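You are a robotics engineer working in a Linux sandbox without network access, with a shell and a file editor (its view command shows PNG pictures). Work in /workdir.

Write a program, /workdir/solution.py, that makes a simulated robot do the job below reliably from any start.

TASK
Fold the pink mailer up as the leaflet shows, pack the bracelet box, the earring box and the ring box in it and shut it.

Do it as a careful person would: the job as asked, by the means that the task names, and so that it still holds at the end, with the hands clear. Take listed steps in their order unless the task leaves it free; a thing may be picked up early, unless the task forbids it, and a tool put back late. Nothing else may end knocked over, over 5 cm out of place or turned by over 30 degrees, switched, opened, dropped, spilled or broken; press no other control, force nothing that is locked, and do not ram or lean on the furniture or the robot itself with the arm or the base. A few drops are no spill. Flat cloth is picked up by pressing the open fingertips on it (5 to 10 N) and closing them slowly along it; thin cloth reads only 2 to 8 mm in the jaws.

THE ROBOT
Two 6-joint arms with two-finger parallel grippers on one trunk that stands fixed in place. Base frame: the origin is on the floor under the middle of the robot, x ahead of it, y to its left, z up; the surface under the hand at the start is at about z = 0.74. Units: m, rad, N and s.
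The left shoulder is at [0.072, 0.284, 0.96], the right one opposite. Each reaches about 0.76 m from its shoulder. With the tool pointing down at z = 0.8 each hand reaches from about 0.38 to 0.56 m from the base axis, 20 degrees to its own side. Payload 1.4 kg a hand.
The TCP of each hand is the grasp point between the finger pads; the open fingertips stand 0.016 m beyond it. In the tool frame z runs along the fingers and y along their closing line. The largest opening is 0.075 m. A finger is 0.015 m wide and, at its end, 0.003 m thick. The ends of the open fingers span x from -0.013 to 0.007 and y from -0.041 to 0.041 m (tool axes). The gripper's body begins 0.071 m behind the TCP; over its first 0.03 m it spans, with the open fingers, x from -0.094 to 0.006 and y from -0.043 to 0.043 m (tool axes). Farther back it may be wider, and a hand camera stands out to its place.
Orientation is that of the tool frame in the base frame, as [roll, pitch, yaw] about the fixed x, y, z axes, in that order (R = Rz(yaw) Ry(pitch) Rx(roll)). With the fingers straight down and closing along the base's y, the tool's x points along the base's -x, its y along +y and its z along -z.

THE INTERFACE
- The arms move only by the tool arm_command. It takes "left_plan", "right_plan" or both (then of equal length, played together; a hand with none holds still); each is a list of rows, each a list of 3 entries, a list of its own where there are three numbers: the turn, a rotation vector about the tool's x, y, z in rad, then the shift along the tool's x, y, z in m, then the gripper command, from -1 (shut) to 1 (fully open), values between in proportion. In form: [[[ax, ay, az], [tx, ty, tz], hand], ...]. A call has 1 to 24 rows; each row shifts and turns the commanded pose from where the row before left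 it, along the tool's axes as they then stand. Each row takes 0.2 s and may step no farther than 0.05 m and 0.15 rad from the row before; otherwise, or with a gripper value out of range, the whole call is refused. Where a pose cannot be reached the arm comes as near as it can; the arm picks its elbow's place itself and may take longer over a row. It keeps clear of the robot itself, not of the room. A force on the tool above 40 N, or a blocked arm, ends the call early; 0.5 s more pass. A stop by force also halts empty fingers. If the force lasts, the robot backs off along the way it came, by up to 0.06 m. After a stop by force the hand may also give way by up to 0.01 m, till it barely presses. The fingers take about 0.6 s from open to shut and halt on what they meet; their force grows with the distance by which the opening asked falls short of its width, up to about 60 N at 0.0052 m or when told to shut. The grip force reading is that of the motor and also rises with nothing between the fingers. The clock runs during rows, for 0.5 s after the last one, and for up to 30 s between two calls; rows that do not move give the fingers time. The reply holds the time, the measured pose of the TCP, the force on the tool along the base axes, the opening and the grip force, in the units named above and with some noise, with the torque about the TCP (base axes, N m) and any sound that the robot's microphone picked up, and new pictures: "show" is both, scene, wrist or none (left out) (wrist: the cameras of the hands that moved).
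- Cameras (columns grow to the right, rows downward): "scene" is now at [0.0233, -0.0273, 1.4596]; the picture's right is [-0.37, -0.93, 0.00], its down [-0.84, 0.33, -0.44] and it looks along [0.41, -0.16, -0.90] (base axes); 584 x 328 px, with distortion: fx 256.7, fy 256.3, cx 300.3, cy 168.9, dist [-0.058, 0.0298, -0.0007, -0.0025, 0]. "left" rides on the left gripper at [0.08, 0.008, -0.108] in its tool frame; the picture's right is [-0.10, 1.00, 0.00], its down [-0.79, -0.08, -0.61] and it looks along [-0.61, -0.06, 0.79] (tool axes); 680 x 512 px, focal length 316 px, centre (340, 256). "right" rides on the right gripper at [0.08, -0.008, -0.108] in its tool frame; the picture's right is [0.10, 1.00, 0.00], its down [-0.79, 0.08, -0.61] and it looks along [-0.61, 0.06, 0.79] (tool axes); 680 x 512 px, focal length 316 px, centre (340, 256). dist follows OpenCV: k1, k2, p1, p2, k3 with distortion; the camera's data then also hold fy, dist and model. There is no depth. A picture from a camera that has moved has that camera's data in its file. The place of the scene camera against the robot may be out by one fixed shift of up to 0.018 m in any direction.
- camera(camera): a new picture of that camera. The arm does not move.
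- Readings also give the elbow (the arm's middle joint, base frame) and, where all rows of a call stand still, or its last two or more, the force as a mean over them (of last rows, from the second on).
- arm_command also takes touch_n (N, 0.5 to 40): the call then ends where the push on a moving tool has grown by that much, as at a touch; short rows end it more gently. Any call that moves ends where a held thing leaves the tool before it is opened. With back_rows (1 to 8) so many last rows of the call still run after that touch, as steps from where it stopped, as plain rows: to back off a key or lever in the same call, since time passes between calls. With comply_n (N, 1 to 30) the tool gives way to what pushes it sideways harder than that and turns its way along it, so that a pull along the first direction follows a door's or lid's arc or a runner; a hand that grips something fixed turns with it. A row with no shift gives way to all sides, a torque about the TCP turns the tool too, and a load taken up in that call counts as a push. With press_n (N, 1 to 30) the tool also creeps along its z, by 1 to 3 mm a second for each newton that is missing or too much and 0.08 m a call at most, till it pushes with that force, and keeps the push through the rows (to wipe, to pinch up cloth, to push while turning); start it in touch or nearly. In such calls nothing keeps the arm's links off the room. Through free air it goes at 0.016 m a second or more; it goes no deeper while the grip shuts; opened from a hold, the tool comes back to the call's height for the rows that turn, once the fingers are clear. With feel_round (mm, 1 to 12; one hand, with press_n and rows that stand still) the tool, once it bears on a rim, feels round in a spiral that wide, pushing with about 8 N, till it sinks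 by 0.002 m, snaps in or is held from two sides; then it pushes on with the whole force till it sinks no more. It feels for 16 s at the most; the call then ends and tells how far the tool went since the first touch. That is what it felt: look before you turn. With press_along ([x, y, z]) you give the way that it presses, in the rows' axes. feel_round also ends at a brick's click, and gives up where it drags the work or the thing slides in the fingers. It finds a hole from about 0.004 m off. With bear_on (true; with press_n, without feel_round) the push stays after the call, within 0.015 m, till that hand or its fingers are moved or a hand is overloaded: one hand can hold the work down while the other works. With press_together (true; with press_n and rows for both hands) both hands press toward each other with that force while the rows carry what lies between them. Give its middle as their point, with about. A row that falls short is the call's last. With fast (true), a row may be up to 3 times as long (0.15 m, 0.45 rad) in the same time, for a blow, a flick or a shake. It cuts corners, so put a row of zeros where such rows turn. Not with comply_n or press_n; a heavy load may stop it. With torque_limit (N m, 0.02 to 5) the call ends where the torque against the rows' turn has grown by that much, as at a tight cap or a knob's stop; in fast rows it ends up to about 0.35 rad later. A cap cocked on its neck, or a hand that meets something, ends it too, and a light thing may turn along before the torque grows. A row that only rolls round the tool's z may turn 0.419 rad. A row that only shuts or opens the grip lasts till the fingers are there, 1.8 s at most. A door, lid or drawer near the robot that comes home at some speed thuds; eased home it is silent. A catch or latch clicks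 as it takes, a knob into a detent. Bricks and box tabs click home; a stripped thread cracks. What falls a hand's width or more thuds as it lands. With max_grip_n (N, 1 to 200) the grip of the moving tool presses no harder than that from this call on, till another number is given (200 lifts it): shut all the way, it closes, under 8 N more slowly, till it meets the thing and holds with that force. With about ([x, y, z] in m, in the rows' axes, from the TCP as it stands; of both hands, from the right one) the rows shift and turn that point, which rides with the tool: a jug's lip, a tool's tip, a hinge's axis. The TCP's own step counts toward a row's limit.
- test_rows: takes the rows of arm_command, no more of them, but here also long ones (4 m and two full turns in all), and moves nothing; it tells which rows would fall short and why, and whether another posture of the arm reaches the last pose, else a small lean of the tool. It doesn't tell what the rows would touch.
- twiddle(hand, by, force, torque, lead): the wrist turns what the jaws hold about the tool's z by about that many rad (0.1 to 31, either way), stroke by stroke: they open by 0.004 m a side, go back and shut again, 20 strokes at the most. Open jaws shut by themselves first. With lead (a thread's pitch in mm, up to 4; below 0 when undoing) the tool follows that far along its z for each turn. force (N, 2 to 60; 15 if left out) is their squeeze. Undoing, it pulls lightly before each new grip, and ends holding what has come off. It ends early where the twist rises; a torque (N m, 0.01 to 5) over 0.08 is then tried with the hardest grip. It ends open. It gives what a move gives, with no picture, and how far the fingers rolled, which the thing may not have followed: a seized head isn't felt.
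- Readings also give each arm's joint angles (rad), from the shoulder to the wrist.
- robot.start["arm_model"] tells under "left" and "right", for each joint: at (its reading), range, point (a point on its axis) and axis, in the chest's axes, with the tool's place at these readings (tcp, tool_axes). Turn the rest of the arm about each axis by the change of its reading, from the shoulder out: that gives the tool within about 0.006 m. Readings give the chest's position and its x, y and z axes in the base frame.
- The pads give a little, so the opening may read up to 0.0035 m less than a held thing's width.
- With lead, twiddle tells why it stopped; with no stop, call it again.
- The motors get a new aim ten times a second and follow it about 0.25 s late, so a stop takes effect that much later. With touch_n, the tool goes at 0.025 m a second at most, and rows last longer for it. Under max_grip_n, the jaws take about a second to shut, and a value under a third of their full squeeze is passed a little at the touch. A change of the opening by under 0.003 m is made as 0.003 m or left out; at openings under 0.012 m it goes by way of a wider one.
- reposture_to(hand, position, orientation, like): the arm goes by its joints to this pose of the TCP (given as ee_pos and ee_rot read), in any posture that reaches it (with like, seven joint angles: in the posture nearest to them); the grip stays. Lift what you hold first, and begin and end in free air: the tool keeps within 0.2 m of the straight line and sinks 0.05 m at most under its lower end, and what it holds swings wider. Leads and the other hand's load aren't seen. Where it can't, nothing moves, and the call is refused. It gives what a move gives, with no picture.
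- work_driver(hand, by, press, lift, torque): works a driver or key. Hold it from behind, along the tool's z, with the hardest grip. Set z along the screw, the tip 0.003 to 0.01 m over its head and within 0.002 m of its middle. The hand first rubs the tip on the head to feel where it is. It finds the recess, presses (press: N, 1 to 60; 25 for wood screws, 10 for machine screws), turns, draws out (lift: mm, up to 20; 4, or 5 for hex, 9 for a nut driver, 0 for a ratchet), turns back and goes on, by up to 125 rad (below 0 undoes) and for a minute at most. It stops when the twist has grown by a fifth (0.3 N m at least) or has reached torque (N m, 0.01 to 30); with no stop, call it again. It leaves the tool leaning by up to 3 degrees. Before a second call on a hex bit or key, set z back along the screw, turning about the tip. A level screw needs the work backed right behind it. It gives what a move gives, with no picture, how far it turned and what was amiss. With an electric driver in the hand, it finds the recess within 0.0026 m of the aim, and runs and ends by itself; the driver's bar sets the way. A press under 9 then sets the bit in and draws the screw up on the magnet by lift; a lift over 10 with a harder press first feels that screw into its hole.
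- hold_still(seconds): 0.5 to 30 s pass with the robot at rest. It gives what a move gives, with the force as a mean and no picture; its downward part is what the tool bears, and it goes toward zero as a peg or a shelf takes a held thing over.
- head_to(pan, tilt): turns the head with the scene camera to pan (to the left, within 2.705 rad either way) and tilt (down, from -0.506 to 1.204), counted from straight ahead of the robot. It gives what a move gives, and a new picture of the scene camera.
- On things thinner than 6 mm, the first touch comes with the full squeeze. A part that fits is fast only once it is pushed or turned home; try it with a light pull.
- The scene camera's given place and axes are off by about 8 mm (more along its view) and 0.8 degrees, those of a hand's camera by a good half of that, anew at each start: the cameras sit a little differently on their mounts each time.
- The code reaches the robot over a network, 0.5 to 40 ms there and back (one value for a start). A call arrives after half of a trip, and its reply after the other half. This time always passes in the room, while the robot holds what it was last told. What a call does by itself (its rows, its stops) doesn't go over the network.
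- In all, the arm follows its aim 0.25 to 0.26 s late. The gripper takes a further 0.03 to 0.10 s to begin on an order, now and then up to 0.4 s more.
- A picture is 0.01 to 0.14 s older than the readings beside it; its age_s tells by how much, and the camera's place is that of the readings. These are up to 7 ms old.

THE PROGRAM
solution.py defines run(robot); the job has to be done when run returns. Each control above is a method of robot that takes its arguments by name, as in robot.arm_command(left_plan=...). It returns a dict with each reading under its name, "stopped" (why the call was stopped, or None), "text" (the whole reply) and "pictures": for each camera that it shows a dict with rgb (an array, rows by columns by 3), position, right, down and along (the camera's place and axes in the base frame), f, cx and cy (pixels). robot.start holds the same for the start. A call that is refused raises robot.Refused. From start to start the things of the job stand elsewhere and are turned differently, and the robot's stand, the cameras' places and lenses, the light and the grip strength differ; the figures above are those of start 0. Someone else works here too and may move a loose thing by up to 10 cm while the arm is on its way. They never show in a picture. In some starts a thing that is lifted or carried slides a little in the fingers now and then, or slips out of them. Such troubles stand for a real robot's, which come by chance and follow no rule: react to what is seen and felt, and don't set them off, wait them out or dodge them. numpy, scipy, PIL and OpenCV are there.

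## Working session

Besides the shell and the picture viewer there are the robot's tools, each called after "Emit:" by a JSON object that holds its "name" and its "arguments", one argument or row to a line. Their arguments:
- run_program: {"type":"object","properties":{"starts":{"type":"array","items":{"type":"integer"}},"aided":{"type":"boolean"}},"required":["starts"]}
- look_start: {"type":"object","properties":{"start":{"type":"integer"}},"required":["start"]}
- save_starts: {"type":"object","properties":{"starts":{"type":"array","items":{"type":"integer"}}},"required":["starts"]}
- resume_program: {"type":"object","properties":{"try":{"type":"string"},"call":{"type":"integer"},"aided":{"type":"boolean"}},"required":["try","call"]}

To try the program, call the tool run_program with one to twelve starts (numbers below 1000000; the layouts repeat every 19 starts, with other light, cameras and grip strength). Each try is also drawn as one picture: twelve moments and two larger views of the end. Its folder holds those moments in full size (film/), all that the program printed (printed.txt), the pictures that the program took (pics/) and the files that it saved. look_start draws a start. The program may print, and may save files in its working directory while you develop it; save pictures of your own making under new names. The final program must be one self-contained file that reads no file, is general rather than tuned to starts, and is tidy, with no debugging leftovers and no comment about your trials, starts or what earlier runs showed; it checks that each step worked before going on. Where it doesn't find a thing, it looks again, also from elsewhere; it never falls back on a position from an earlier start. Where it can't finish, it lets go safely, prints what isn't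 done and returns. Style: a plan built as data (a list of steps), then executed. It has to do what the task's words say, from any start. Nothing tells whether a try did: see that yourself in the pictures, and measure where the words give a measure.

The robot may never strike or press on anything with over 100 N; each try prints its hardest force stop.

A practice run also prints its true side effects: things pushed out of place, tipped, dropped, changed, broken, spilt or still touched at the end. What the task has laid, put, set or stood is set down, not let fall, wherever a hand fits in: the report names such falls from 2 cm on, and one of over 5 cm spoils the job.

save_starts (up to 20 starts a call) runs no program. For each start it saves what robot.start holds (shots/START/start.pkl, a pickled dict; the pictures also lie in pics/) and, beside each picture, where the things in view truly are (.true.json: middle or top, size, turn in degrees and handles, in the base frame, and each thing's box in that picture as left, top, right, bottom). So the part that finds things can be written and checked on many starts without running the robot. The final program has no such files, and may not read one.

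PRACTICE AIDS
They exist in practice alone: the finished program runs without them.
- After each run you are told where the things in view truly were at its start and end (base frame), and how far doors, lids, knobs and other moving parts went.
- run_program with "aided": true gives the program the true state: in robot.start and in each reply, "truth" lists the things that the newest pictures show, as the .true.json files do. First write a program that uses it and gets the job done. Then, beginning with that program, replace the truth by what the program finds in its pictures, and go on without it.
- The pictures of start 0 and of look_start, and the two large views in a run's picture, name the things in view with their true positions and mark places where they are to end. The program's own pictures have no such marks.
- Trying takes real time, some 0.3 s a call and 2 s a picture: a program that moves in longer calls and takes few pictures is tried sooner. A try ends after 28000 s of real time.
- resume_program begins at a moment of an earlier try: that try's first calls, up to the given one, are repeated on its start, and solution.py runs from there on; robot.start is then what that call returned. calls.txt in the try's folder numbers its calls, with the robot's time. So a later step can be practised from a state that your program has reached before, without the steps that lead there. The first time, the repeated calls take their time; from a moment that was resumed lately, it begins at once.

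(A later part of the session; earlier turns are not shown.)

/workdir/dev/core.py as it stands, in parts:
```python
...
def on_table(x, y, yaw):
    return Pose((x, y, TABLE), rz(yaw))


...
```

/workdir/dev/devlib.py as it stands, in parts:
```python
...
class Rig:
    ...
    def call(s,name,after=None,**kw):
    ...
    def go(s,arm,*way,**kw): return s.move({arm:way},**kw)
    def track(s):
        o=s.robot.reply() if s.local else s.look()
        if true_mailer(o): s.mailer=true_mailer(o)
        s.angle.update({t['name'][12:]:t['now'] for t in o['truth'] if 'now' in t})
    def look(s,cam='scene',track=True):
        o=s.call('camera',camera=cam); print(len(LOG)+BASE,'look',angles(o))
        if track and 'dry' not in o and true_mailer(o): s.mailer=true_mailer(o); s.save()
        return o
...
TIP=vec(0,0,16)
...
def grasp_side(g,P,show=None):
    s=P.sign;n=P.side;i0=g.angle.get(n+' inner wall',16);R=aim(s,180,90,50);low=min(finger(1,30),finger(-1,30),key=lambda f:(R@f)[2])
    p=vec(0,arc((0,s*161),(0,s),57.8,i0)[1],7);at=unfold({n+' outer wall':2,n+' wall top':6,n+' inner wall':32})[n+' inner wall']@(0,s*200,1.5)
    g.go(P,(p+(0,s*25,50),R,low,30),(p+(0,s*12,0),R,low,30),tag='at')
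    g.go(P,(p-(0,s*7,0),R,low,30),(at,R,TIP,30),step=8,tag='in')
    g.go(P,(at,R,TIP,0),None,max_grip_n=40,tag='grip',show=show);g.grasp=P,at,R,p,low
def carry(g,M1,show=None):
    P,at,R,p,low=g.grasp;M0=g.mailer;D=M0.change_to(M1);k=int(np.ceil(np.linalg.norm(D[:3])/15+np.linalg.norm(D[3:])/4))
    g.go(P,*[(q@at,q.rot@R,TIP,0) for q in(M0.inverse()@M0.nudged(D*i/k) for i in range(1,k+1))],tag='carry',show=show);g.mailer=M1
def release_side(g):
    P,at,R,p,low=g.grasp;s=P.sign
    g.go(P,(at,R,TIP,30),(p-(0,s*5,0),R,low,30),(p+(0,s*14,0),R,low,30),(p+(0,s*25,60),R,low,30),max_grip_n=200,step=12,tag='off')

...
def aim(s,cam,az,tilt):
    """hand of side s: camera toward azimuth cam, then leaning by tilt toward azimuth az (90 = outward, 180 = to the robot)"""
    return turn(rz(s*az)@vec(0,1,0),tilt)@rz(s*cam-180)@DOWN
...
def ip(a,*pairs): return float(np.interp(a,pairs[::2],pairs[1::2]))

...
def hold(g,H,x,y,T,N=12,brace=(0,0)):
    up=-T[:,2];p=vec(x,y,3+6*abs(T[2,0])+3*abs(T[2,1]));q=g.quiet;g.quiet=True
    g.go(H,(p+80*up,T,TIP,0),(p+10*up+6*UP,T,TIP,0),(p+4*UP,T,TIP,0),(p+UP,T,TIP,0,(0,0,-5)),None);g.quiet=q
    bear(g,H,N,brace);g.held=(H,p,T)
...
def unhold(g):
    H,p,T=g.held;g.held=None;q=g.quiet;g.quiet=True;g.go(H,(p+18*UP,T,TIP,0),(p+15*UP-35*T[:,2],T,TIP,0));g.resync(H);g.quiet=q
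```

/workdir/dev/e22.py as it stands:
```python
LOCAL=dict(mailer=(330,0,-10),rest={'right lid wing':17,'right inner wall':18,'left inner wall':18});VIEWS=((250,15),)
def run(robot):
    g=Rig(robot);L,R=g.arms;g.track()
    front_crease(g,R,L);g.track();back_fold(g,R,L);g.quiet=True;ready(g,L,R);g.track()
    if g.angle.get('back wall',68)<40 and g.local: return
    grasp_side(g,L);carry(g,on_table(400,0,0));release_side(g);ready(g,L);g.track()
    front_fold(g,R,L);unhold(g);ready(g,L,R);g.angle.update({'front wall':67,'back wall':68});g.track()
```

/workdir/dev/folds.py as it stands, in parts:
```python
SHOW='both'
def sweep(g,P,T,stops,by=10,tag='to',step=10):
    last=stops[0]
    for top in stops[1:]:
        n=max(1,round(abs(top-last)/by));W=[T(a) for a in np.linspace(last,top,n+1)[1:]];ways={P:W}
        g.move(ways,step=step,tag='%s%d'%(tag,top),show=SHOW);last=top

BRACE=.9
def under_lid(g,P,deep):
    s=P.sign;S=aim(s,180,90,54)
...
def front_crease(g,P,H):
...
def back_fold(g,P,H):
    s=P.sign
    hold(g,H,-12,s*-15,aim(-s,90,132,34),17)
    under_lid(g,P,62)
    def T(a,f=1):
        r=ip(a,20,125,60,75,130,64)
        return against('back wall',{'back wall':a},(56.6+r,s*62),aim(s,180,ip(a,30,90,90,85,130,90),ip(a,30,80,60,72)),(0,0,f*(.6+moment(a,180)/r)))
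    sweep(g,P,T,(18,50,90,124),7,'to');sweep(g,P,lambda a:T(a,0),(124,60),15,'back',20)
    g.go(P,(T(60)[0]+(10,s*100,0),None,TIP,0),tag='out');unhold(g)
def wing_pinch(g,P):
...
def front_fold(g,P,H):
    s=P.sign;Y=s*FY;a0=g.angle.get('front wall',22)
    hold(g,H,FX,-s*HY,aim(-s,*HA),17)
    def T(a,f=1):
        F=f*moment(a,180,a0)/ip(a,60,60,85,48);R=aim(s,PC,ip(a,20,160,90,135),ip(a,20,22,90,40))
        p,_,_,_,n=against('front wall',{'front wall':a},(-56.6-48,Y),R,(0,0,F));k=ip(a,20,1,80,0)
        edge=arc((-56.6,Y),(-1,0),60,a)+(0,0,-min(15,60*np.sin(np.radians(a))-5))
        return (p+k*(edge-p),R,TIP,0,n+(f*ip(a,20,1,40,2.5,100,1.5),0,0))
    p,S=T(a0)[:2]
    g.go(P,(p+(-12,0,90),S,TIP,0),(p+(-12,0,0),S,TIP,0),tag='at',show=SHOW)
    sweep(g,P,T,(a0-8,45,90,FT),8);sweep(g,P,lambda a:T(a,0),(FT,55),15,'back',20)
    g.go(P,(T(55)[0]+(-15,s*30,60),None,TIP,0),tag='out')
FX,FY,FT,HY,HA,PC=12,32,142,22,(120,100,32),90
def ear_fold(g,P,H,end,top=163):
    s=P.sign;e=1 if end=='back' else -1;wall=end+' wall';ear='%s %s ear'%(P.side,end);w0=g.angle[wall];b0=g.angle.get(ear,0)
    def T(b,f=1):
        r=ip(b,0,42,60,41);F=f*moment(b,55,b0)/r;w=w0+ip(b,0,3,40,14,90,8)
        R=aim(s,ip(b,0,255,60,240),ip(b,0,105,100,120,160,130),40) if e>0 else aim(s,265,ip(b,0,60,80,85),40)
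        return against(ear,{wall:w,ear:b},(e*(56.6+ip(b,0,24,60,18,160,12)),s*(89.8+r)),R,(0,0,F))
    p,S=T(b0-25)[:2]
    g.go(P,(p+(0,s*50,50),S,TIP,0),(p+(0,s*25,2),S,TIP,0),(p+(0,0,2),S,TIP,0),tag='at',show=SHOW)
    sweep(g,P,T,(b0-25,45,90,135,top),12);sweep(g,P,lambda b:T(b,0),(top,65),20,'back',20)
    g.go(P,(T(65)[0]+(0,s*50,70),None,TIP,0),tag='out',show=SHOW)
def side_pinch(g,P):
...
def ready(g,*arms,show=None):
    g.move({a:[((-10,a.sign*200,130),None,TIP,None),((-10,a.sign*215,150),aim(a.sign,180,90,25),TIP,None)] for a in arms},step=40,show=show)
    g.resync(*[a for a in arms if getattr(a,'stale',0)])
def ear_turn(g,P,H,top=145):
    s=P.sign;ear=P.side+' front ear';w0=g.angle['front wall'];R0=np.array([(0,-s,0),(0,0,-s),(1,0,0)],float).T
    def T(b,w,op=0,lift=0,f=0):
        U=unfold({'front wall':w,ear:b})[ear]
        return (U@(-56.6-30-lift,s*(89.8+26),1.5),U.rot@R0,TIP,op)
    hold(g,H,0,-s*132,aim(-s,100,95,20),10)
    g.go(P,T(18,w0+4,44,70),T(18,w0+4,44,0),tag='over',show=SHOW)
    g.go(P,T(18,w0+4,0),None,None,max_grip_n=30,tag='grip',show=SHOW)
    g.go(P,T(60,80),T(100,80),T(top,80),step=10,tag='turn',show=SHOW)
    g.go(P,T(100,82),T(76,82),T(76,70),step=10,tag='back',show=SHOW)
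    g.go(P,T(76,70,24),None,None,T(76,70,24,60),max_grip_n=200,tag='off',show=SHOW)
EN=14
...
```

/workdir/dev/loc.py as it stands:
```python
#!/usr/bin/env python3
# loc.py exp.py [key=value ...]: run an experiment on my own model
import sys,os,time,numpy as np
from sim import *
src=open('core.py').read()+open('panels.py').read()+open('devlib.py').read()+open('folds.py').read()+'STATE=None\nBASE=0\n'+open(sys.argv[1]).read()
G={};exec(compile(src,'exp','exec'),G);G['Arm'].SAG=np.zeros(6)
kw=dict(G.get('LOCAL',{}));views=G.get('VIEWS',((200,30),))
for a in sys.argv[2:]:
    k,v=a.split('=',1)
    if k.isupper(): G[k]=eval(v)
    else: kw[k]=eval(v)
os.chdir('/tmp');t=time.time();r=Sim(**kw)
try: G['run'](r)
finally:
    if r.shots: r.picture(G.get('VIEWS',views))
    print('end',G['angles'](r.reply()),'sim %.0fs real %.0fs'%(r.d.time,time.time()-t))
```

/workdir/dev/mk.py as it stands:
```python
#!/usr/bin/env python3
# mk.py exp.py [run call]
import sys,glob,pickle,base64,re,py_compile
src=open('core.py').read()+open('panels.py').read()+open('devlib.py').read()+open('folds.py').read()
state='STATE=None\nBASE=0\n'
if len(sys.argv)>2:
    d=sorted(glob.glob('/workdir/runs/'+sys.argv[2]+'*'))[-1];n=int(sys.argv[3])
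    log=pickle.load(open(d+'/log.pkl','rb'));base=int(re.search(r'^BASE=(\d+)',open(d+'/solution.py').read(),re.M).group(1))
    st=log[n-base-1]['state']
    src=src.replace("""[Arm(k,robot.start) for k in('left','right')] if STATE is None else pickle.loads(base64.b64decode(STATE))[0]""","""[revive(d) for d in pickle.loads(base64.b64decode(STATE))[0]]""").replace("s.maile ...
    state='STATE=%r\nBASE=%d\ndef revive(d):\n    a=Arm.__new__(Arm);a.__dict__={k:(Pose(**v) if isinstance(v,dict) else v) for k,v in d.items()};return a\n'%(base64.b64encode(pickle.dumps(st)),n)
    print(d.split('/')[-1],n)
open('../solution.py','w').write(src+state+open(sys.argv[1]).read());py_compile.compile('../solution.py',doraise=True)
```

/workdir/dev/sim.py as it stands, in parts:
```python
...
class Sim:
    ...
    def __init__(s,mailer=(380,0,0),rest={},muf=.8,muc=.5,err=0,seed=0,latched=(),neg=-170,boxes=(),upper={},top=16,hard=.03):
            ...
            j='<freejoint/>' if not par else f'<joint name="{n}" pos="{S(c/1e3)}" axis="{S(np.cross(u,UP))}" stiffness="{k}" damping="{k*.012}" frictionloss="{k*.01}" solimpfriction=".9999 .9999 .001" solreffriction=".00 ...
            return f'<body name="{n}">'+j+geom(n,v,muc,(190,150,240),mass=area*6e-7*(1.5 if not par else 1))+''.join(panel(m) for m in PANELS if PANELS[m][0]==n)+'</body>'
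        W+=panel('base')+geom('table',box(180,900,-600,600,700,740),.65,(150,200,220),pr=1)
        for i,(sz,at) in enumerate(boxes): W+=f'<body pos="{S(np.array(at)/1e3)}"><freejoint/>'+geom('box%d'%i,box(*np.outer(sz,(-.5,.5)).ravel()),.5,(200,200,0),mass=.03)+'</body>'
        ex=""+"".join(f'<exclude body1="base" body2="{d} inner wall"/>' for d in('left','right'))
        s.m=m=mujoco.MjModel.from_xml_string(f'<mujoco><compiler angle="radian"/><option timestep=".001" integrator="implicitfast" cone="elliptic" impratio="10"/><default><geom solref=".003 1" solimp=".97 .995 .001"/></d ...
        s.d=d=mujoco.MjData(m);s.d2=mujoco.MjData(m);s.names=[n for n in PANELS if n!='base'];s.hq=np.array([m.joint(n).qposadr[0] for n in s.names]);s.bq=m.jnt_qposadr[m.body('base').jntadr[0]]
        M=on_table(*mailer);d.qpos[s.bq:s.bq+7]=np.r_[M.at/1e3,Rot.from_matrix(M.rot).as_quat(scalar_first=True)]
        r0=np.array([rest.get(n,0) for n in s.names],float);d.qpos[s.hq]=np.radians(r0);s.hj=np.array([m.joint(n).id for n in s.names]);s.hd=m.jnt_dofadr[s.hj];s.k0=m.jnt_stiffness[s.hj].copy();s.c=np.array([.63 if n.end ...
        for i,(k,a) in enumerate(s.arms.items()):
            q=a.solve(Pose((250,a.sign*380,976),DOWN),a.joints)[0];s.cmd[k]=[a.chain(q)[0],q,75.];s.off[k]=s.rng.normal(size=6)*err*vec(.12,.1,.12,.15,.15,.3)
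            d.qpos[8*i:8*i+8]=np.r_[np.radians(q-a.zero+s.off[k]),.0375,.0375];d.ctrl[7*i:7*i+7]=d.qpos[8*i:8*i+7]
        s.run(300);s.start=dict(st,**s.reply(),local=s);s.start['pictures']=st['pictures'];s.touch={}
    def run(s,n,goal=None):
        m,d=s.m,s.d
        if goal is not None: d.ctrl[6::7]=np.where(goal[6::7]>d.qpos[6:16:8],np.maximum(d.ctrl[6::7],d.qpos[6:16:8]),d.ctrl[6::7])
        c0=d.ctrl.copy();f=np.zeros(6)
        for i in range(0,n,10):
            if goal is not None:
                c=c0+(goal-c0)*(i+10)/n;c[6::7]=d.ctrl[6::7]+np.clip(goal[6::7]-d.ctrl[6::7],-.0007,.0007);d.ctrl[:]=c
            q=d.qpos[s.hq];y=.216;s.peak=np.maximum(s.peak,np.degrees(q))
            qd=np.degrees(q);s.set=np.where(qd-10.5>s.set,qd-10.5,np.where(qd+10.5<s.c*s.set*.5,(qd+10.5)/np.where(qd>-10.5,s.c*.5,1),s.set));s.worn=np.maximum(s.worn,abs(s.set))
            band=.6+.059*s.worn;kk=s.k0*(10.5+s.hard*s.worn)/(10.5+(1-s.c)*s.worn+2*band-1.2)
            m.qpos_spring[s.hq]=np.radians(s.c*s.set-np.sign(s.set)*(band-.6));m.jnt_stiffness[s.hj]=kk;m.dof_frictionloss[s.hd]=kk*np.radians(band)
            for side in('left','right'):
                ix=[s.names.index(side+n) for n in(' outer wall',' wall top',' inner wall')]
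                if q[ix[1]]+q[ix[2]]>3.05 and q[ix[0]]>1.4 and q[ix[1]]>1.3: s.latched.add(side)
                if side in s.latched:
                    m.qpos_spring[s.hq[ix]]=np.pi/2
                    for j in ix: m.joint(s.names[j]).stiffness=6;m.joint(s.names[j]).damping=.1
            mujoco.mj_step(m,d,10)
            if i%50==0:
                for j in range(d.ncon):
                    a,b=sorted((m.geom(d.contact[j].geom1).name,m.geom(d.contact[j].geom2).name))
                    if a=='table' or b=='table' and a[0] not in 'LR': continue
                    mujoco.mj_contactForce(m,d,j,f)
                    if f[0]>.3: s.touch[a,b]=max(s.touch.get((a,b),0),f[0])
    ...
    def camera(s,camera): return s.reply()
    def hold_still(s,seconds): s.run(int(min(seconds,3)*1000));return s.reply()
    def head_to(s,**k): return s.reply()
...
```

Emit:
{"name": "resume_program", "arguments": {
  "try": "041_start13",
  "call": 189,
  "aided": true
}}

```text
start 13: the program ran to its end; ended at 487 s after 20 calls; force stops 0; side effects: order box is still touched; picture: runs/050_start13/film.png
truly, at the start (base frame, m): pink mailer middle [0.421, 0.005, 0.741], turned -97.0 degrees; bracelet box middle [0.419, -0.299, 0.749], turned 132.0 degrees; pink mailer inside top [0.425, 0.005, 0.743], turned -97.0 degrees; earring box middle [0.318, -0.262, 0.749], turned -94.0 degrees; ring box middle [0.395, 0.36, 0.75], turned -80.0 degrees; pink mailer left front ear middle [0.35, 0.129, 0.741], turned to -0.0 degrees (shut 90.0, open 0.0); pink mailer right wall top middle [0.403, -0.152, 0.741], turned to 0.0 degrees (shut 90.0, open 0.0); pink mailer right inner wall middle [0.399, -0.185, 0.741], turned to 0.0 degrees (shut 90.0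, open 0.0); pink mailer right outer wall middle [0.407, -0.118, 0.741], turned to -0.0 degrees (shut 90.0, open 0.0); pink mailer right front ear middle [0.323, -0.099, 0.741], turned to -0.0 degrees (shut 90.0, open 0.0); pink mailer front wall middle [0.335, 0.015, 0.741], turned to 0.0 degrees (shut 90.0, open 0.0); pink mailer left outer wall middle [0.436, 0.128, 0.741], turned to -0.0 degrees (shut 90.0, open 0.0); pink mailer left wall top middle [0.44, 0.162, 0.741], turned to 0.0 degrees (shut 90.0, open 0.0); pink mailer right back ear middle [0.493, -0.119, 0.741], turned to 0.0 degrees (shut 90.0, open 0.0); pink mailer left inner wall middle [0.444, 0.195, 0.741], turned to 0.0 degrees (shut 90.0, open 0.0); pink mailer left back ear middle [0.52, 0.109, 0.741], turned to 0.0 degrees (shut 90.0, open 0.0)
truly, at the end (base frame, m): pink mailer middle [0.409, -0.017, 0.741], turned -85.0 degrees; bracelet box middle [0.419, -0.299, 0.749], turned 132.0 degrees; pink mailer inside top [0.413, -0.017, 0.743], turned -85.0 degrees; earring box middle [0.319, -0.278, 0.749], turned -103.0 degrees; ring box middle [0.395, 0.36, 0.75], turned -80.0 degrees; pink mailer front wall middle [0.349, -0.023, 0.771], turned to 81.3 degrees (shut 90.0, open 0.0); pink mailer back wall middle [0.478, -0.012, 0.77], turned to 66.8 degrees (shut 90.0, open 0.0); pink mailer right front ear middle [0.358, -0.137, 0.77], turned to -1.2 degrees (shut 90.0, open 0.0); pink mailer left outer wall middle [0.399, 0.106, 0.742], turned to 0.0 degrees (shut 90.0, open 0.0); pink mailer left back ear middle [0.468, 0.103, 0.768], turned to -0.5 degrees (shut 90.0, open 0.0); pink mailer left front ear middle [0.338, 0.092, 0.77], turned to -1.2 degrees (shut 90.0, open 0.0); pink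 mailer left wall top middle [0.396, 0.14, 0.742], turned to 0.9 degrees (shut 90.0, open 0.0); pink mailer right outer wall middle [0.42, -0.141, 0.741], turned to 0.0 degrees (shut 90.0, open 0.0); pink mailer lid middle [0.522, -0.008, 0.842], turned to -12.7 degrees (shut 90.0, open 0.0); pink mailer left lid wing middle [0.513, 0.096, 0.843], turned to 0.2 degrees (shut 90.0, open 0.0); pink mailer left inner wall middle [0.393, 0.171, 0.752], turned to 19.6 degrees (shut 90.0, open 0.0)
truly, parts that move: pink mailer left front ear turns from 90 (shut) to 0 (open) degrees: -0 at the start, -4.2 to -0 on the way, -1.2 at the end; pink mailer right wall top turns from 90 (shut) to 0 (open) degrees: 0 at the start, 0 to 0.9 on the way, 0.7 at the end; pink mailer right inner wall turns from 90 (shut) to 0 (open) degrees: 0 at the start, 0 to 20.3 on the way, 20.3 at the end; pink mailer right outer wall turns from 90 (shut) to 0 (open) degrees: -0 at the start, -0 to -0 on the way, 0 at the end; pink mailer right front ear turns from 90 (shut) to 0 (open) degrees: -0 at the start, -4.2 to -0 on the way, -1.2 at the end; pink mailer front wall turns from 90 (shut) to 0 (open) degrees: 0 at the start, 0 to 136.8 on the way, 81.3 at the end; pink mailer left outer wall turns from 90 (shut) to 0 (open) degrees: -0 at the start, -0 to -0 on the way, 0 at the end; pink mailer left wall top turns from 90 (shut) to 0 (open) degrees: 0 at the start, 0 to 1.1 on the way, 0.9 at the end
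190 look Li=20 Ri=20 Rw=19 M408,-15,741 5 t0
192 hold l(7,27,2) e(-5,5,-5) F(1,4,20) w0   
193 at r(-94,-32,39) e(0,0,2) F(0,1,3) w0   
194 fold r(-18,-33,43) e(7,-1,5) F(-4,0,6) w0 Lfe=-2 Rfe=-2 b=67 f=136 lid=-13 M408,-15,741 5 t0  
195 wait 0 r(-84,-32,41) e(-1,0,0) F(4,2,-3) w0 Li=20 b=67 f=71 lid=-13 M408,-15,741 5 t0  
196 fold r(-17,-34,43) e(9,-2,5) F(-6,0,6) w0 Lfe=-2 Rfe=-2 b=67 f=136 lid=-13 M408,-15,741 5 t0  
197 wait 0 r(-84,-31,41) e(-1,1,0) F(4,2,-3) w0 Li=20 b=67 f=74 lid=-13 M408,-15,741 5 t0  
198 fold r(-18,-35,43) e(7,-3,4) F(-4,-1,6) w0 Lfe=-2 Rfe=-2 b=67 f=136 lid=-13 M408,-15,741 5 t0  
199 wait 0 r(-85,-32,41) e(-1,0,0) F(4,0,-2) w0 Li=20 b=67 f=75 lid=-13 M408,-15,741 5 t0  
200 fold r(-17,-35,42) e(8,-3,4) F(-5,0,7) w0 Lfe=-3 Rfe=-3 b=67 f=136 lid=-13 M408,-15,741 5 t0  
202 wait 10 r(-84,-32,41) e(0,0,0) F(2,1,0) w0 Li=20 b=67 f=81 lid=-13 M408,-16,741 5 t0  
203 fold r(-17,-35,44) e(9,-3,5) F(-4,-1,7) w0 Lfe=-2 Rfe=-2 b=67 f=136 lid=-13 M408,-16,741 5 t0  
205 wait 30 r(-84,-32,41) e(-1,0,-1) F(3,2,-3) w0 Li=20 b=67 f=81 lid=-13 M409,-16,741 5 t0  
206 fold r(-16,-35,43) e(9,-3,5) F(-4,-1,6) w0 Lfe=-2 Rfe=-2 b=67 f=136 lid=-13 M409,-16,741 5 t0  
209 wait 60 r(-84,-33,41) e(0,-1,0) F(3,1,-1) w0 Li=20 b=67 f=81 lid=-13 M409,-17,741 5 t0
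```

```bash
cd /workdir/dev; cp folds.py folds_old1.py; python3 - <<'E'
s=open('sim.py').read()
s=s.replace("s.c=np.array([.63 if n.endswith(('outer wall','top','inner wall')) else .55 for n in s.names])","s.c=np.where(r0>75,.65,.55)")
s=s.replace("s.worn=np.maximum(s.worn,abs(s.set))\n","s.worn=np.maximum(s.worn,abs(s.set));s.c=np.minimum(.65,s.c+.00012*((s.set>3)&(qd>s.set+5)))\n")
s=s.replace("s.run(int(min(seconds,3)*1000))","s.run(int(min(seconds,10)*1000))")
s=s.replace("top=16,","top=14.5,")
open('sim.py','w').write(s)
s=open('folds.py').read()
s=s.replace("sweep(g,P,T,(18,50,90,124),7,'to');sweep(g,P,lambda a:T(a,0),(124,60),15,'back',20)","sweep(g,P,T,(18,50,90,BT),7,'to');dwell(g);sweep(g,P,lambda a:T(a,0),(BT,70),15,'back',20)")
s=s.replace("g.go(P,(T(60)[0]+(10,s*100,0),None,TIP,0),tag='out');unhold(g)","g.go(P,(T(70)[0]+(10,s*100,0),None,TIP,0),tag='out');unhold(g)")
s=s.replace("BRACE=.9\n","BT=135\ndef dwell(g,t=9):\n    g.call('hold_still',seconds=t)\n    if not g.quiet: g.look(track=False)\n")
s=s.replace("sweep(g,P,T,(a0-8,45,90,FT),8);sweep(g,P,lambda a:T(a,0),(FT,55),15,'back',20)","sweep(g,P,T,(a0-8,45,90,FT),8);dwell(g);sweep(g,P,lambda a:T(a,0),(FT,68),15,'back',20)").replace("T(55)[0]+(-15,s*30,60)","T(68)[0]+(-15,s*30,60)").replace("12,32,142,22","12,32,148,22")
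s=s.replace("sweep(g,P,T,(b0-25,45,90,135,top),12);sweep(g,P,lambda b:T(b,0),(top,65),20,'back',20)","sweep(g,P,T,(b0-25,45,90,top),12);dwell(g);sweep(g,P,lambda b:T(b,0),(top,75),20,'back',20)").replace("T(65)[0]+(0,s*50,70)","T(75)[0]+(0,s*50,70)").replace("w=w0+ip(b,0,3,40,14,90,8)","w=w0+ip(b,0,3,40,14,90,8)*(90-w0)/22")
s=s.replace("""    g.go(P,T(60,80),T(100,80),T(top,80),step=10,tag='turn',show=SHOW)
    g.go(P,T(100,82),T(76,82),T(76,70),step=10,tag='back',show=SHOW)
    g.go(P,T(76,70,24),None,None,T(76,70,24,60),max_grip_n=200,tag='off',show=SHOW)""","""    g.go(P,T(60,85),T(100,85),T(top,85),step=10,tag='turn',show=SHOW);dwell(g)
    g.go(P,T(110,86),T(88,86),step=10,tag='back',show=SHOW)
    g.go(P,T(88,86,24),None,None,T(88,86,24,60),max_grip_n=200,tag='off',show=SHOW)""").replace("T(18,w0+4,44,70),T(18,w0+4,44,0)","T(18,w0+1,44,70),T(18,w0+1,44,0)").replace("T(18,w0+4,0)","T(18,w0+1,0)")
open('folds.py','w').write(s)
E
./loc.py e22.py | ./flt 200; cat e26.py
```

```text
2 hold l(-93,43,6) e(-1,3,-1) F(-1,5,19) Li=18 Ri=18 Rw=17 M330,-0,740 -10 t0 Lm0~fw:9 Lp0~fw:13
3 under r(185,-116,4) e(3,-4,-1) F(3,-2,0) Li=18 Ri=18 Rw=24 M331,-1,740 -10 t0 Lm0~fw:11 Lp0~fw:13 Rp0~rlw:3 Rp1~rlw:4
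4 in r(184,-79,36) e(5,-4,0) F(1,-3,1) Li=18 Ri=18 Rw=25 b=4 f=6 lid=2 M333,1,746 -8 t7 Lm0~fw:11 Lp0~fw:13 Rp0~rlw:3 Rp1~rlw:2 Rp2~rlw:2
5 A58 r(65,-66,206) e(5,-1,-2) F(5,-1,-3) Li=15 Ri=18 Rw=17 b=6 f=61 lid=3 M313,11,791 -3 t61 Lcam~liw:0 Lm0~fw:13 Lp0~fw:11 Rp0~rlw:3 Rp2~rlw:2
6 A9 r(177,-74,37) e(-1,1,1) F(-4,0,3) Li=15 Ri=11 Rt=-2 Rw=18 f=10 M341,8,750 -4 t10 Lm0~fw:11 Lp0~fw:7 Rcam~riw:1 Rp0~rlw:2 Rp1~rlw:0 Rp2~rlw:1
7 out r(182,-151,20) e(0,-1,0) F(-4,1,2) Li=15 Ri=13 Rw=17 b=-2 f=11 M341,8,751 -4 t12 Lm0~fw:10 Lp0~fw:5 Rcam~riw:1
11 hold l(-14,18,6) e(-2,3,-1) F(-6,5,22) Li=15 Ri=14 Rw=17 f=24 M340,9,740 -4 t0 Lm0~fw:10 Lp0~fw:5
12 under r(184,-116,3) e(2,-4,-2) F(6,-2,-2) Li=15 Ri=14 Rw=24 f=24 M340,9,740 -4 t0 Rp1~rlw:2
13 in r(189,-72,33) e(10,-10,-3) F(3,-5,-1) Li=15 Ri=14 Rw=26 b=13 f=25 lid=6 M347,12,740 0 t0 Rbody~table:9 Rp0~rlw:6 Rp1~rlw:2 Rp2~rlw:4
14 to50 r(123,-65,69) e(4,-3,6) F(7,-2,-2) Li=15 Ri=14 Rw=19 b=57 f=25 lid=4 M347,12,740 1 t0 Rp0~rlw:5 Rp2~rlw:2
15 to90 r(61,-64,74) e(-3,-2,2) F(7,-3,-1) Li=15 Ri=14 Rw=17 b=102 f=25 lid=3 M347,12,740 0 t0 Rm0~lid:4 Rp0~lid:4 Rp0~rlw:6 Rp2~rlw:1
16 to135 r(31,-66,58) e(15,-4,6) F(9,-6,11) Li=15 Ri=14 Rw=17 b=135 f=25 lid=-32 tuck=-4 M346,12,740 0 t0 Lbody~lid:4 Lwrist2~tf:6 Rm0~lid:8 Rm0~rlw:4 lbe~low:0 rbe~row:0
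18 look Li=15 Ri=14 Rw=17 b=135 f=25 lid=-33 tuck=-3 M346,12,740 -0 t0
19 back70 r(88,-61,69) e(-1,1,1) F(-4,1,2) Li=15 Ri=14 Rw=17 b=80 f=25 M346,12,740 -1 t0 Lbody~lid:4 Lwrist2~tf:15 Rm0~lid:7 Rm0~rlw:3 Rm1~lid:7 Rm1~rlw:3 Rp1~lid:0 base~lbe:1 base~rbe:1 lbe~low:0
20 out r(100,-163,69) e(0,-1,1) F(-4,3,2) Li=15 Ri=14 Rw=17 b=79 f=25 M346,12,740 -1 t0 
end Li=18 Ri=14 Rw=17 b=70 f=82 M403,-16,740 5 t0 sim 101s real 20s
LOCAL=dict(mailer=(408,-15,5),rest={'right lid wing':18,'back wall':68,'lid':-13,'front wall':68,'right inner wall':20,'left inner wall':20});VIEWS=((235,35),)
def run(robot):
    g=Rig(robot);L,R=g.arms;g.angle={'back wall':68,'lid':-13,'front wall':68};g.track()
    for P,H in((R,L),(L,R)):
        hold(g,H,0,H.sign*45,aim(H.sign,100,95,27))
        ear_fold(g,P,H,'back',142);g.quiet=True;ready(g,P);unhold(g);g.quiet=False;g.track()
        ear_turn(g,P,H);g.quiet=True;unhold(g);ready(g,P,H);g.quiet=False;g.track()
```

```bash
cd /workdir/dev; cat > e30.py <<'E'
LOCAL=dict(mailer=(330,0,-10),rest={'right lid wing':17,'right inner wall':18,'left inner wall':18});VIEWS=((250,15),)
def run(robot):
    global SHOW
    SHOW='scene';g=Rig(robot);L,R=g.arms;g.track()
    g.quiet=True;front_crease(g,R,L);g.track();g.quiet=False;back_fold(g,R,L);g.quiet=True;ready(g,L,R);g.track()
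    grasp_side(g,L);carry(g,on_table(400,0,0));release_side(g);ready(g,L);g.track()
    g.quiet=False;front_fold(g,R,L);g.quiet=True;unhold(g);ready(g,L,R);g.angle.update({'front wall':82,'back wall':80});g.track()
    for P,H in((R,L),(L,R)):
        hold(g,H,0,H.sign*45,aim(H.sign,100,95,27))
        g.quiet=False;ear_fold(g,P,H,'back',142);g.quiet=True;ready(g,P);unhold(g);g.track()
        ear_turn(g,P,H);unhold(g);ready(g,P,H);g.track()
E
./loc.py e30.py | ./flt 200 | tail -22; ./mk.py e30.py 039 146
```

```text
32 at r(-122,-32,13) e(0,0,0) F(0,-1,2) Li=18 Ri=14 Rw=17 b=72 f=26 M389,-10,740 -3 t0 Rbody~KEEP:0
33 to45 r(-94,-30,33) e(3,2,3) F(-5,2,0) Li=18 Ri=14 Rw=17 b=71 f=51 M389,-10,740 -3 t0 Rm0~fw:5 Rm1~fw:3
34 to90 r(-53,-40,50) e(9,-8,1) F(-3,2,-5) Li=18 Ri=14 Rw=17 b=73 f=80 M401,-17,740 4 t0 Rm0~fw:5 Rm1~fw:2
35 to148 r(-8,-35,37) e(10,-3,6) F(-6,-2,10) Li=18 Ri=14 Rw=17 b=73 f=137 M402,-17,740 4 t0 Rm0~fw:8 base~lfe:7 base~rfe:7 lfe~low:4 rfe~row:4
37 look Li=18 Ri=14 Rw=17 b=71 f=135 M404,-17,740 5 t0
38 back68 r(-79,-32,44) e(0,0,0) F(-1,-3,2) Li=18 Ri=14 Rw=17 b=70 f=82 M404,-17,740 5 t0 Rm0~fw:8 base~lfe:7 base~rfe:7 lfe~low:4 rfe~row:4
39 out r(-94,-60,104) e(0,2,0) F(1,4,-2) Li=18 Ri=14 Rw=17 b=70 f=82 M404,-17,740 5 t0 
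45 at r(86,-126,20) e(2,0,0) F(5,-1,-1) Li=18 Rbe=2 Ri=14 Rw=17 b=70 f=82 M403,-16,740 5 t0 Rm1~rbe:1
46 to45 r(38,-124,27) e(2,1,3) F(5,-2,-1) Li=18 Rbe=46 Ri=14 Rw=17 b=79 f=82 M403,-16,740 5 t0 Rm0~rbe:2 Rm1~rbe:2
47 to90 r(26,-96,30) e(5,1,3) F(4,-3,-2) Li=18 Rbe=91 Ri=14 Rw=17 b=79 f=82 M403,-16,740 5 t0 Rm0~rbe:2 Rp0~rbe:2
48 to142 r(39,-62,25) e(7,-3,5) F(-4,-4,5) Li=18 Rbe=146 Ri=14 Rw=16 b=76 f=82 M403,-16,740 5 t0 Rbody~rlw:2 Rp0~rbe:3
50 look Li=18 Rbe=143 Ri=14 Rw=16 b=73 f=82 M404,-16,740 6 t0
51 back75 r(23,-108,26) e(1,-1,0) F(-3,0,2) Li=18 Rbe=89 Ri=14 Rw=16 b=73 f=82 M405,-16,740 6 t0 Rp0~rbe:3
52 out r(23,-158,95) e(0,-1,-1) F(1,0,-1) Li=18 Rbe=89 Ri=14 Rw=16 b=73 f=82 M405,-16,740 6 t0 
69 at l(84,125,23) e(0,-1,2) F(-3,0,2) Lbe=2 Li=18 Rbe=89 Rfe=87 Ri=14 Rw=16 b=73 f=82 M407,-17,740 7 t0 Lm0~low:4 Lp0~low:12 Lp1~lbe:1 Rm0~rfe:12 Rm1~rfe:11 Rp0~rfe:10 Rp1~rfe:8
70 to45 l(39,123,27) e(3,-2,3) F(5,1,-2) Lbe=44 Li=18 Rbe=89 Rfe=87 Ri=14 Rw=16 b=83 f=82 M407,-17,740 7 t0 Lp0~lbe:2 Lp1~lbe:2 
71 to90 l(26,95,29) e(7,-1,4) F(4,2,-2) Lbe=92 Li=18 Rbe=89 Rfe=87 Ri=14 Rw=16 b=82 f=82 M407,-17,740 7 t0 Lm0~lbe:3 Lp0~lbe:2 
72 to142 l(39,61,25) e(8,1,5) F(-3,5,5) Lbe=149 Li=18 Rbe=89 Rfe=87 Ri=14 Rw=16 b=78 f=82 M408,-17,740 6 t0 Lm0~lbe:3 
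74 look Lbe=143 Li=18 Rbe=89 Rfe=87 Ri=14 Rw=16 b=74 f=82 M410,-17,740 5 t0
75 back75 l(23,108,25) e(1,1,1) F(-3,1,3) Lbe=91 Li=18 Rbe=89 Rfe=87 Ri=14 Rw=16 b=74 f=82 M410,-17,740 5 t0 Lm0~lbe:4 
76 out l(22,158,94) e(0,0,-1) F(1,-1,-2) Lbe=91 Li=18 Rbe=89 Rfe=87 Ri=14 Rw=16 b=73 f=82 M410,-17,740 5 t0 
end Lbe=90 Lfe=87 Li=18 Rbe=88 Rfe=87 Ri=14 Rw=16 b=71 f=83 M413,-15,740 4 t0 sim 224s real 47s
039_start13 146
```

Emit:
{"name": "resume_program", "arguments": {
  "try": "039_start13",
  "call": 146,
  "aided": true
}}

```text
start 13: the program ran to its end; ended at 498 s after 99 calls; force stops 0; side effects: none; picture: runs/051_start13/film.png
truly, at the start (base frame, m): pink mailer middle [0.421, 0.005, 0.741], turned -97.0 degrees; bracelet box middle [0.419, -0.299, 0.749], turned 132.0 degrees; pink mailer inside top [0.425, 0.005, 0.743], turned -97.0 degrees; earring box middle [0.318, -0.262, 0.749], turned -94.0 degrees; ring box middle [0.395, 0.36, 0.75], turned -80.0 degrees; pink mailer left front ear middle [0.35, 0.129, 0.741], turned to -0.0 degrees (shut 90.0, open 0.0); pink mailer right wall top middle [0.403, -0.152, 0.741], turned to 0.0 degrees (shut 90.0, open 0.0); pink mailer right inner wall middle [0.399, -0.185, 0.741], turned to 0.0 degrees (shut 90.0, open 0.0); pink mailer right outer wall middle [0.407, -0.118, 0.741], turned to -0.0 degrees (shut 90.0, open 0.0); pink mailer right front ear middle [0.323, -0.099, 0.741], turned to -0.0 degrees (shut 90.0, open 0.0); pink mailer front wall middle [0.335, 0.015, 0.741], turned to 0.0 degrees (shut 90.0, open 0.0); pink mailer left outer wall middle [0.436, 0.128, 0.741], turned to -0.0 degrees (shut 90.0, open 0.0); pink mailer left wall top middle [0.44, 0.162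, 0.741], turned to 0.0 degrees (shut 90.0, open 0.0); pink mailer right back ear middle [0.493, -0.119, 0.741], turned to 0.0 degrees (shut 90.0, open 0.0); pink mailer left inner wall middle [0.444, 0.195, 0.741], turned to 0.0 degrees (shut 90.0, open 0.0); pink mailer left back ear middle [0.52, 0.109, 0.741], turned to 0.0 degrees (shut 90.0, open 0.0)
truly, at the end (base frame, m): pink mailer middle [0.411, -0.018, 0.742], turned -85.0 degrees; bracelet box middle [0.419, -0.299, 0.749], turned 132.0 degrees; pink mailer inside top [0.415, -0.017, 0.743], turned -85.0 degrees; earring box middle [0.318, -0.271, 0.749], turned -106.0 degrees; ring box middle [0.395, 0.36, 0.75], turned -80.0 degrees; pink mailer left inner wall middle [0.393, 0.171, 0.752], turned to 19.6 degrees (shut 90.0, open 0.0); pink mailer right inner wall middle [0.429, -0.206, 0.752], turned to 19.7 degrees (shut 90.0, open 0.0); pink mailer right lid wing middle [0.526, -0.111, 0.848], turned to 18.7 degrees (shut 90.0, open 0.0); pink mailer left wall top middle [0.396, 0.139, 0.742], turned to 1.0 degrees (shut 90.0, open 0.0); pink mailer right wall top middle [0.426, -0.175, 0.742], turned to 0.5 degrees (shut 90.0, open 0.0); pink mailer left lid wing middle [0.512, 0.097, 0.843], turned to 0.6 degrees (shut 90.0, open 0.0); pink mailer left front ear middle [0.368, 0.07, 0.773], turned to 85.3 degrees (shut 90.0, open 0.0); pink mailer right front ear middle [0.385, -0.113, 0.773], turned to 85.6 degrees (shut 90.0, open 0.0); pink mailer right back ear middle [0.463, -0.105, 0.778], turned to 84.6 degrees (shut 90.0, open 0.0); pink mailer left back ear middle [0.446, 0.078, 0.778], turned to 85.1 degrees (shut 90.0, open 0.0); pink mailer left outer wall middle [0.4, 0.106, 0.742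], turned to 0.1 degrees (shut 90.0, open 0.0)
truly, parts that move: pink mailer left front ear turns from 90 (shut) to 0 (open) degrees: -0 at the start, -10.5 to 143.8 on the way, 85.3 at the end; pink mailer right wall top turns from 90 (shut) to 0 (open) degrees: 0 at the start, 0 to 0.6 on the way, 0.5 at the end; pink mailer right inner wall turns from 90 (shut) to 0 (open) degrees: 0 at the start, 0 to 19.9 on the way, 19.7 at the end; pink mailer right outer wall turns from 90 (shut) to 0 (open) degrees: -0 at the start, -0.1 to 0.6 on the way, -0 at the end; pink mailer right front ear turns from 90 (shut) to 0 (open) degrees: -0 at the start, -10.5 to 144.2 on the way, 85.6 at the end; pink mailer front wall turns from 90 (shut) to 0 (open) degrees: 0 at the start, 0 to 140 on the way, 83.1 at the end; pink mailer left outer wall turns from 90 (shut) to 0 (open) degrees: -0 at the start, -0.1 to 2.2 on the way, 0.1 at the end; pink mailer left wall top turns from 90 (shut) to 0 (open) degrees: 0 at the start, 0 to 5.8 on the way, 1 at the end
n something, up to 11 N 
168 out r(99,-161,69) e(-1,1,1) F(-4,3,3) w0  the left forearm leant on something, up to 9 N 
169  l(-29,33,37) e(-3,4,-13) F(2,-4,-4) w0  the left forearm leant on something, up to 9 N 
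172 look Li=19 Ri=20 Rw=19 M350,1,741 2 t0
179 look Li=20 Ri=20 Rw=19 M402,-12,741 0 t0
181 hold l(6,26,2) e(-6,4,-5) F(-3,6,20) w0   
182 at r(-125,-30,8) e(0,2,0) F(0,-1,2) w0 Li=20 b=77 f=20 lid=-15 M402,-12,741 0 t0  
183 to45 r(-90,-31,35) e(7,1,5) F(-2,2,0) w0 Li=20 b=77 f=52 lid=-15 M403,-12,741 0 t0  
184 to90 r(-47,-35,57) e(14,-3,8) F(0,5,-5) w0 Li=20 b=75 f=88 lid=-16 M412,-17,741 6 t0  
185 to148 r(-7,-34,36) e(11,-2,6) F(-7,-4,11) w0 Lfe=-7 Rfe=-7 b=75 f=139 lid=-16 M412,-17,741 6 t0  
187 look Lfe=-10 Rfe=-10 b=75 f=140 lid=-16 M412,-17,741 6 t0
188 back68 r(-79,-30,45) e(0,2,1) F(-1,-4,2) w0 Li=20 b=75 f=83 lid=-16 M412,-17,741 6 t0  
189 out r(-94,-60,104) e(0,2,0) F(2,3,-3) w0   
193 look Li=20 Ri=20 Rw=19 M412,-17,741 6 t0
196 at r(81,-124,24) e(-1,1,1) F(2,-1,0) w0 Ri=20 Rw=19 b=75 f=83 M412,-17,741 6 t0  
197 to45 r(32,-120,23) e(-3,5,1) F(4,-1,-3) w0 Rbe=48 Ri=20 Rw=19 b=93 f=83 M411,-17,741 6 t0  
198 to90 r(13,-91,24) e(-5,6,2) F(3,-2,-3) w0 Rbe=94 Ri=20 b=80 f=83 M411,-17,741 6 t0  
199 to142 r(34,-56,23) e(4,4,5) F(-4,-2,4) w0 Rbe=142 Rw=19 b=73 f=83 M411,-17,741 6 t0  
201 look Rbe=143 Rw=19 b=72 f=83 M412,-17,741 6 t0
202 back75 r(21,-107,24) e(0,1,2) F(-5,1,3) w0 Rbe=85 Ri=20 b=72 f=83 M412,-17,741 6 t0  
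203 out r(19,-157,91) e(-1,0,-1) F(0,0,-4) w0 Rbe=85 Ri=20 Rw=19 b=72 f=83 M412,-17,741 6 t0  
207 look Li=20 Rbe=85 Ri=20 b=72 f=83 lid=-16 M412,-17,741 6 t0
219 look Li=20 Rbe=85 Rfe=86 Ri=20 Rw=19 M411,-18,742 5 t0
222 at l(83,125,22) e(-1,-1,1) F(-3,1,3) w0 Li=20 Rbe=85 Rfe=86 b=71 f=83 M411,-18,741 5 t0  
223 to45 l(32,121,24) e(-4,-4,0) F(5,1,-2) w0 Lbe=47 Li=20 Rbe=85 Rfe=86 b=90 f=83 M411,-18,741 6 t0  
224 to90 l(17,93,27) e(-3,-4,1) F(5,1,-6) w0 Lbe=92 Li=20 Rbe=85 Rfe=86 b=80 f=83 M411,-18,741 6 t0  
225 to142 l(39,57,26) e(7,-2,6) F(-3,2,0) w0 Lbe=144 Rbe=85 Rfe=86 b=69 f=83 M411,-18,741 6 t0  
227 look Lbe=144 Rbe=85 Rfe=86 b=69 f=83 M411,-18,741 6 t0
228 back75 l(23,108,25) e(1,1,0) F(-2,0,1) w0 Lbe=85 Li=20 Rbe=85 Rfe=86 b=69 f=83 M411,-18,741 6 t0  
229 out l(23,158,94) e(0,1,-1) F(0,-2,-4) w0 Lbe=85 Li=20 Rbe=85 Rfe=86 b=69 f=83 M411,-18,741 6 t0  
233 look Lbe=85 Li=20 Rbe=85 Rfe=86 Ri=20 Rw=19 b=69 f=83 lid=-16 M411,-18,741 6 t0
245 look Lbe=85 Lfe=85 Li=20 Rbe=85 Rfe=86 Ri=20 Rw=19 M411,-18,742 5 t0
```

```bash
cd /workdir/dev; cat ../runs/051*/printed.txt | cut -c1-150 | head -34
```

```text
147 look Li=20 Ri=20 Rw=17 M332,-11,742 -10 t0
157 look Li=20 Ri=20 Rw=19 f=20 M339,-2,742 -4 t0
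159 hold l(-16,20,5) e(-4,5,-3) F(-7,5,22) w0   
160 under r(182,-112,4) e(0,0,-1) F(3,-3,-1) w0   
161 in r(183,-63,30) e(4,-1,-6) F(5,-3,-4) w0 Rw=27 b=14 f=20 lid=6 M349,1,741 2 t0  
162 to50 r(118,-60,67) e(-1,2,3) F(9,0,-5) w0 Rw=19 b=61 f=20 lid=5 M349,1,741 2 t0  
163 to90 r(55,-59,71) e(-9,3,-1) F(7,0,-3) w0 Rw=19 b=110 f=20 M349,1,741 2 t0  
164 to135 r(25,-62,52) e(8,0,0) F(10,-7,8) w0 Lbe=-11 Rbe=-11 Rw=19 b=140 f=20 lid=-33 M349,1,741 2 t0 the left forearm leant on something, up to 6 N 
166 look Lbe=-14 Rbe=-14 Rw=19 b=142 f=20 lid=-34 M348,1,741 2 t0
167 back70 r(88,-61,69) e(-1,1,1) F(-4,0,1) w0 Lbe=-7 Rbe=-7 Rw=19 b=138 f=20 lid=-30 M349,1,741 2 t0 the left forearm leant on something, up to 11 N 
168 out r(99,-161,69) e(-1,1,1) F(-4,3,3) w0  the left forearm leant on something, up to 9 N 
169  l(-29,33,37) e(-3,4,-13) F(2,-4,-4) w0  the left forearm leant on something, up to 9 N 
172 look Li=19 Ri=20 Rw=19 M350,1,741 2 t0
179 look Li=20 Ri=20 Rw=19 M402,-12,741 0 t0
181 hold l(6,26,2) e(-6,4,-5) F(-3,6,20) w0   
182 at r(-125,-30,8) e(0,2,0) F(0,-1,2) w0 Li=20 b=77 f=20 lid=-15 M402,-12,741 0 t0  
183 to45 r(-90,-31,35) e(7,1,5) F(-2,2,0) w0 Li=20 b=77 f=52 lid=-15 M403,-12,741 0 t0  
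184 to90 r(-47,-35,57) e(14,-3,8) F(0,5,-5) w0 Li=20 b=75 f=88 lid=-16 M412,-17,741 6 t0  
185 to148 r(-7,-34,36) e(11,-2,6) F(-7,-4,11) w0 Lfe=-7 Rfe=-7 b=75 f=139 lid=-16 M412,-17,741 6 t0  
187 look Lfe=-10 Rfe=-10 b=75 f=140 lid=-16 M412,-17,741 6 t0
188 back68 r(-79,-30,45) e(0,2,1) F(-1,-4,2) w0 Li=20 b=75 f=83 lid=-16 M412,-17,741 6 t0  
189 out r(-94,-60,104) e(0,2,0) F(2,3,-3) w0   
193 look Li=20 Ri=20 Rw=19 M412,-17,741 6 t0
196 at r(81,-124,24) e(-1,1,1) F(2,-1,0) w0 Ri=20 Rw=19 b=75 f=83 M412,-17,741 6 t0  
197 to45 r(32,-120,23) e(-3,5,1) F(4,-1,-3) w0 Rbe=48 Ri=20 Rw=19 b=93 f=83 M411,-17,741 6 t0  
198 to90 r(13,-91,24) e(-5,6,2) F(3,-2,-3) w0 Rbe=94 Ri=20 b=80 f=83 M411,-17,741 6 t0  
199 to142 r(34,-56,23) e(4,4,5) F(-4,-2,4) w0 Rbe=142 Rw=19 b=73 f=83 M411,-17,741 6 t0  
201 look Rbe=143 Rw=19 b=72 f=83 M412,-17,741 6 t0
202 back75 r(21,-107,24) e(0,1,2) F(-5,1,3) w0 Rbe=85 Ri=20 b=72 f=83 M412,-17,741 6 t0  
203 out r(19,-157,91) e(-1,0,-1) F(0,0,-4) w0 Rbe=85 Ri=20 Rw=19 b=72 f=83 M412,-17,741 6 t0  
207 look Li=20 Rbe=85 Ri=20 b=72 f=83 lid=-16 M412,-17,741 6 t0
219 look Li=20 Rbe=85 Rfe=86 Ri=20 Rw=19 M411,-18,742 5 t0
222 at l(83,125,22) e(-1,-1,1) F(-3,1,3) w0 Li=20 Rbe=85 Rfe=86 b=71 f=83 M411,-18,741 5 t0  
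223 to45 l(32,121,24) e(-4,-4,0) F(5,1,-2) w0 Lbe=47 Li=20 Rbe=85 Rfe=86 b=90 f=83 M411,-18,741 6 t0  
```

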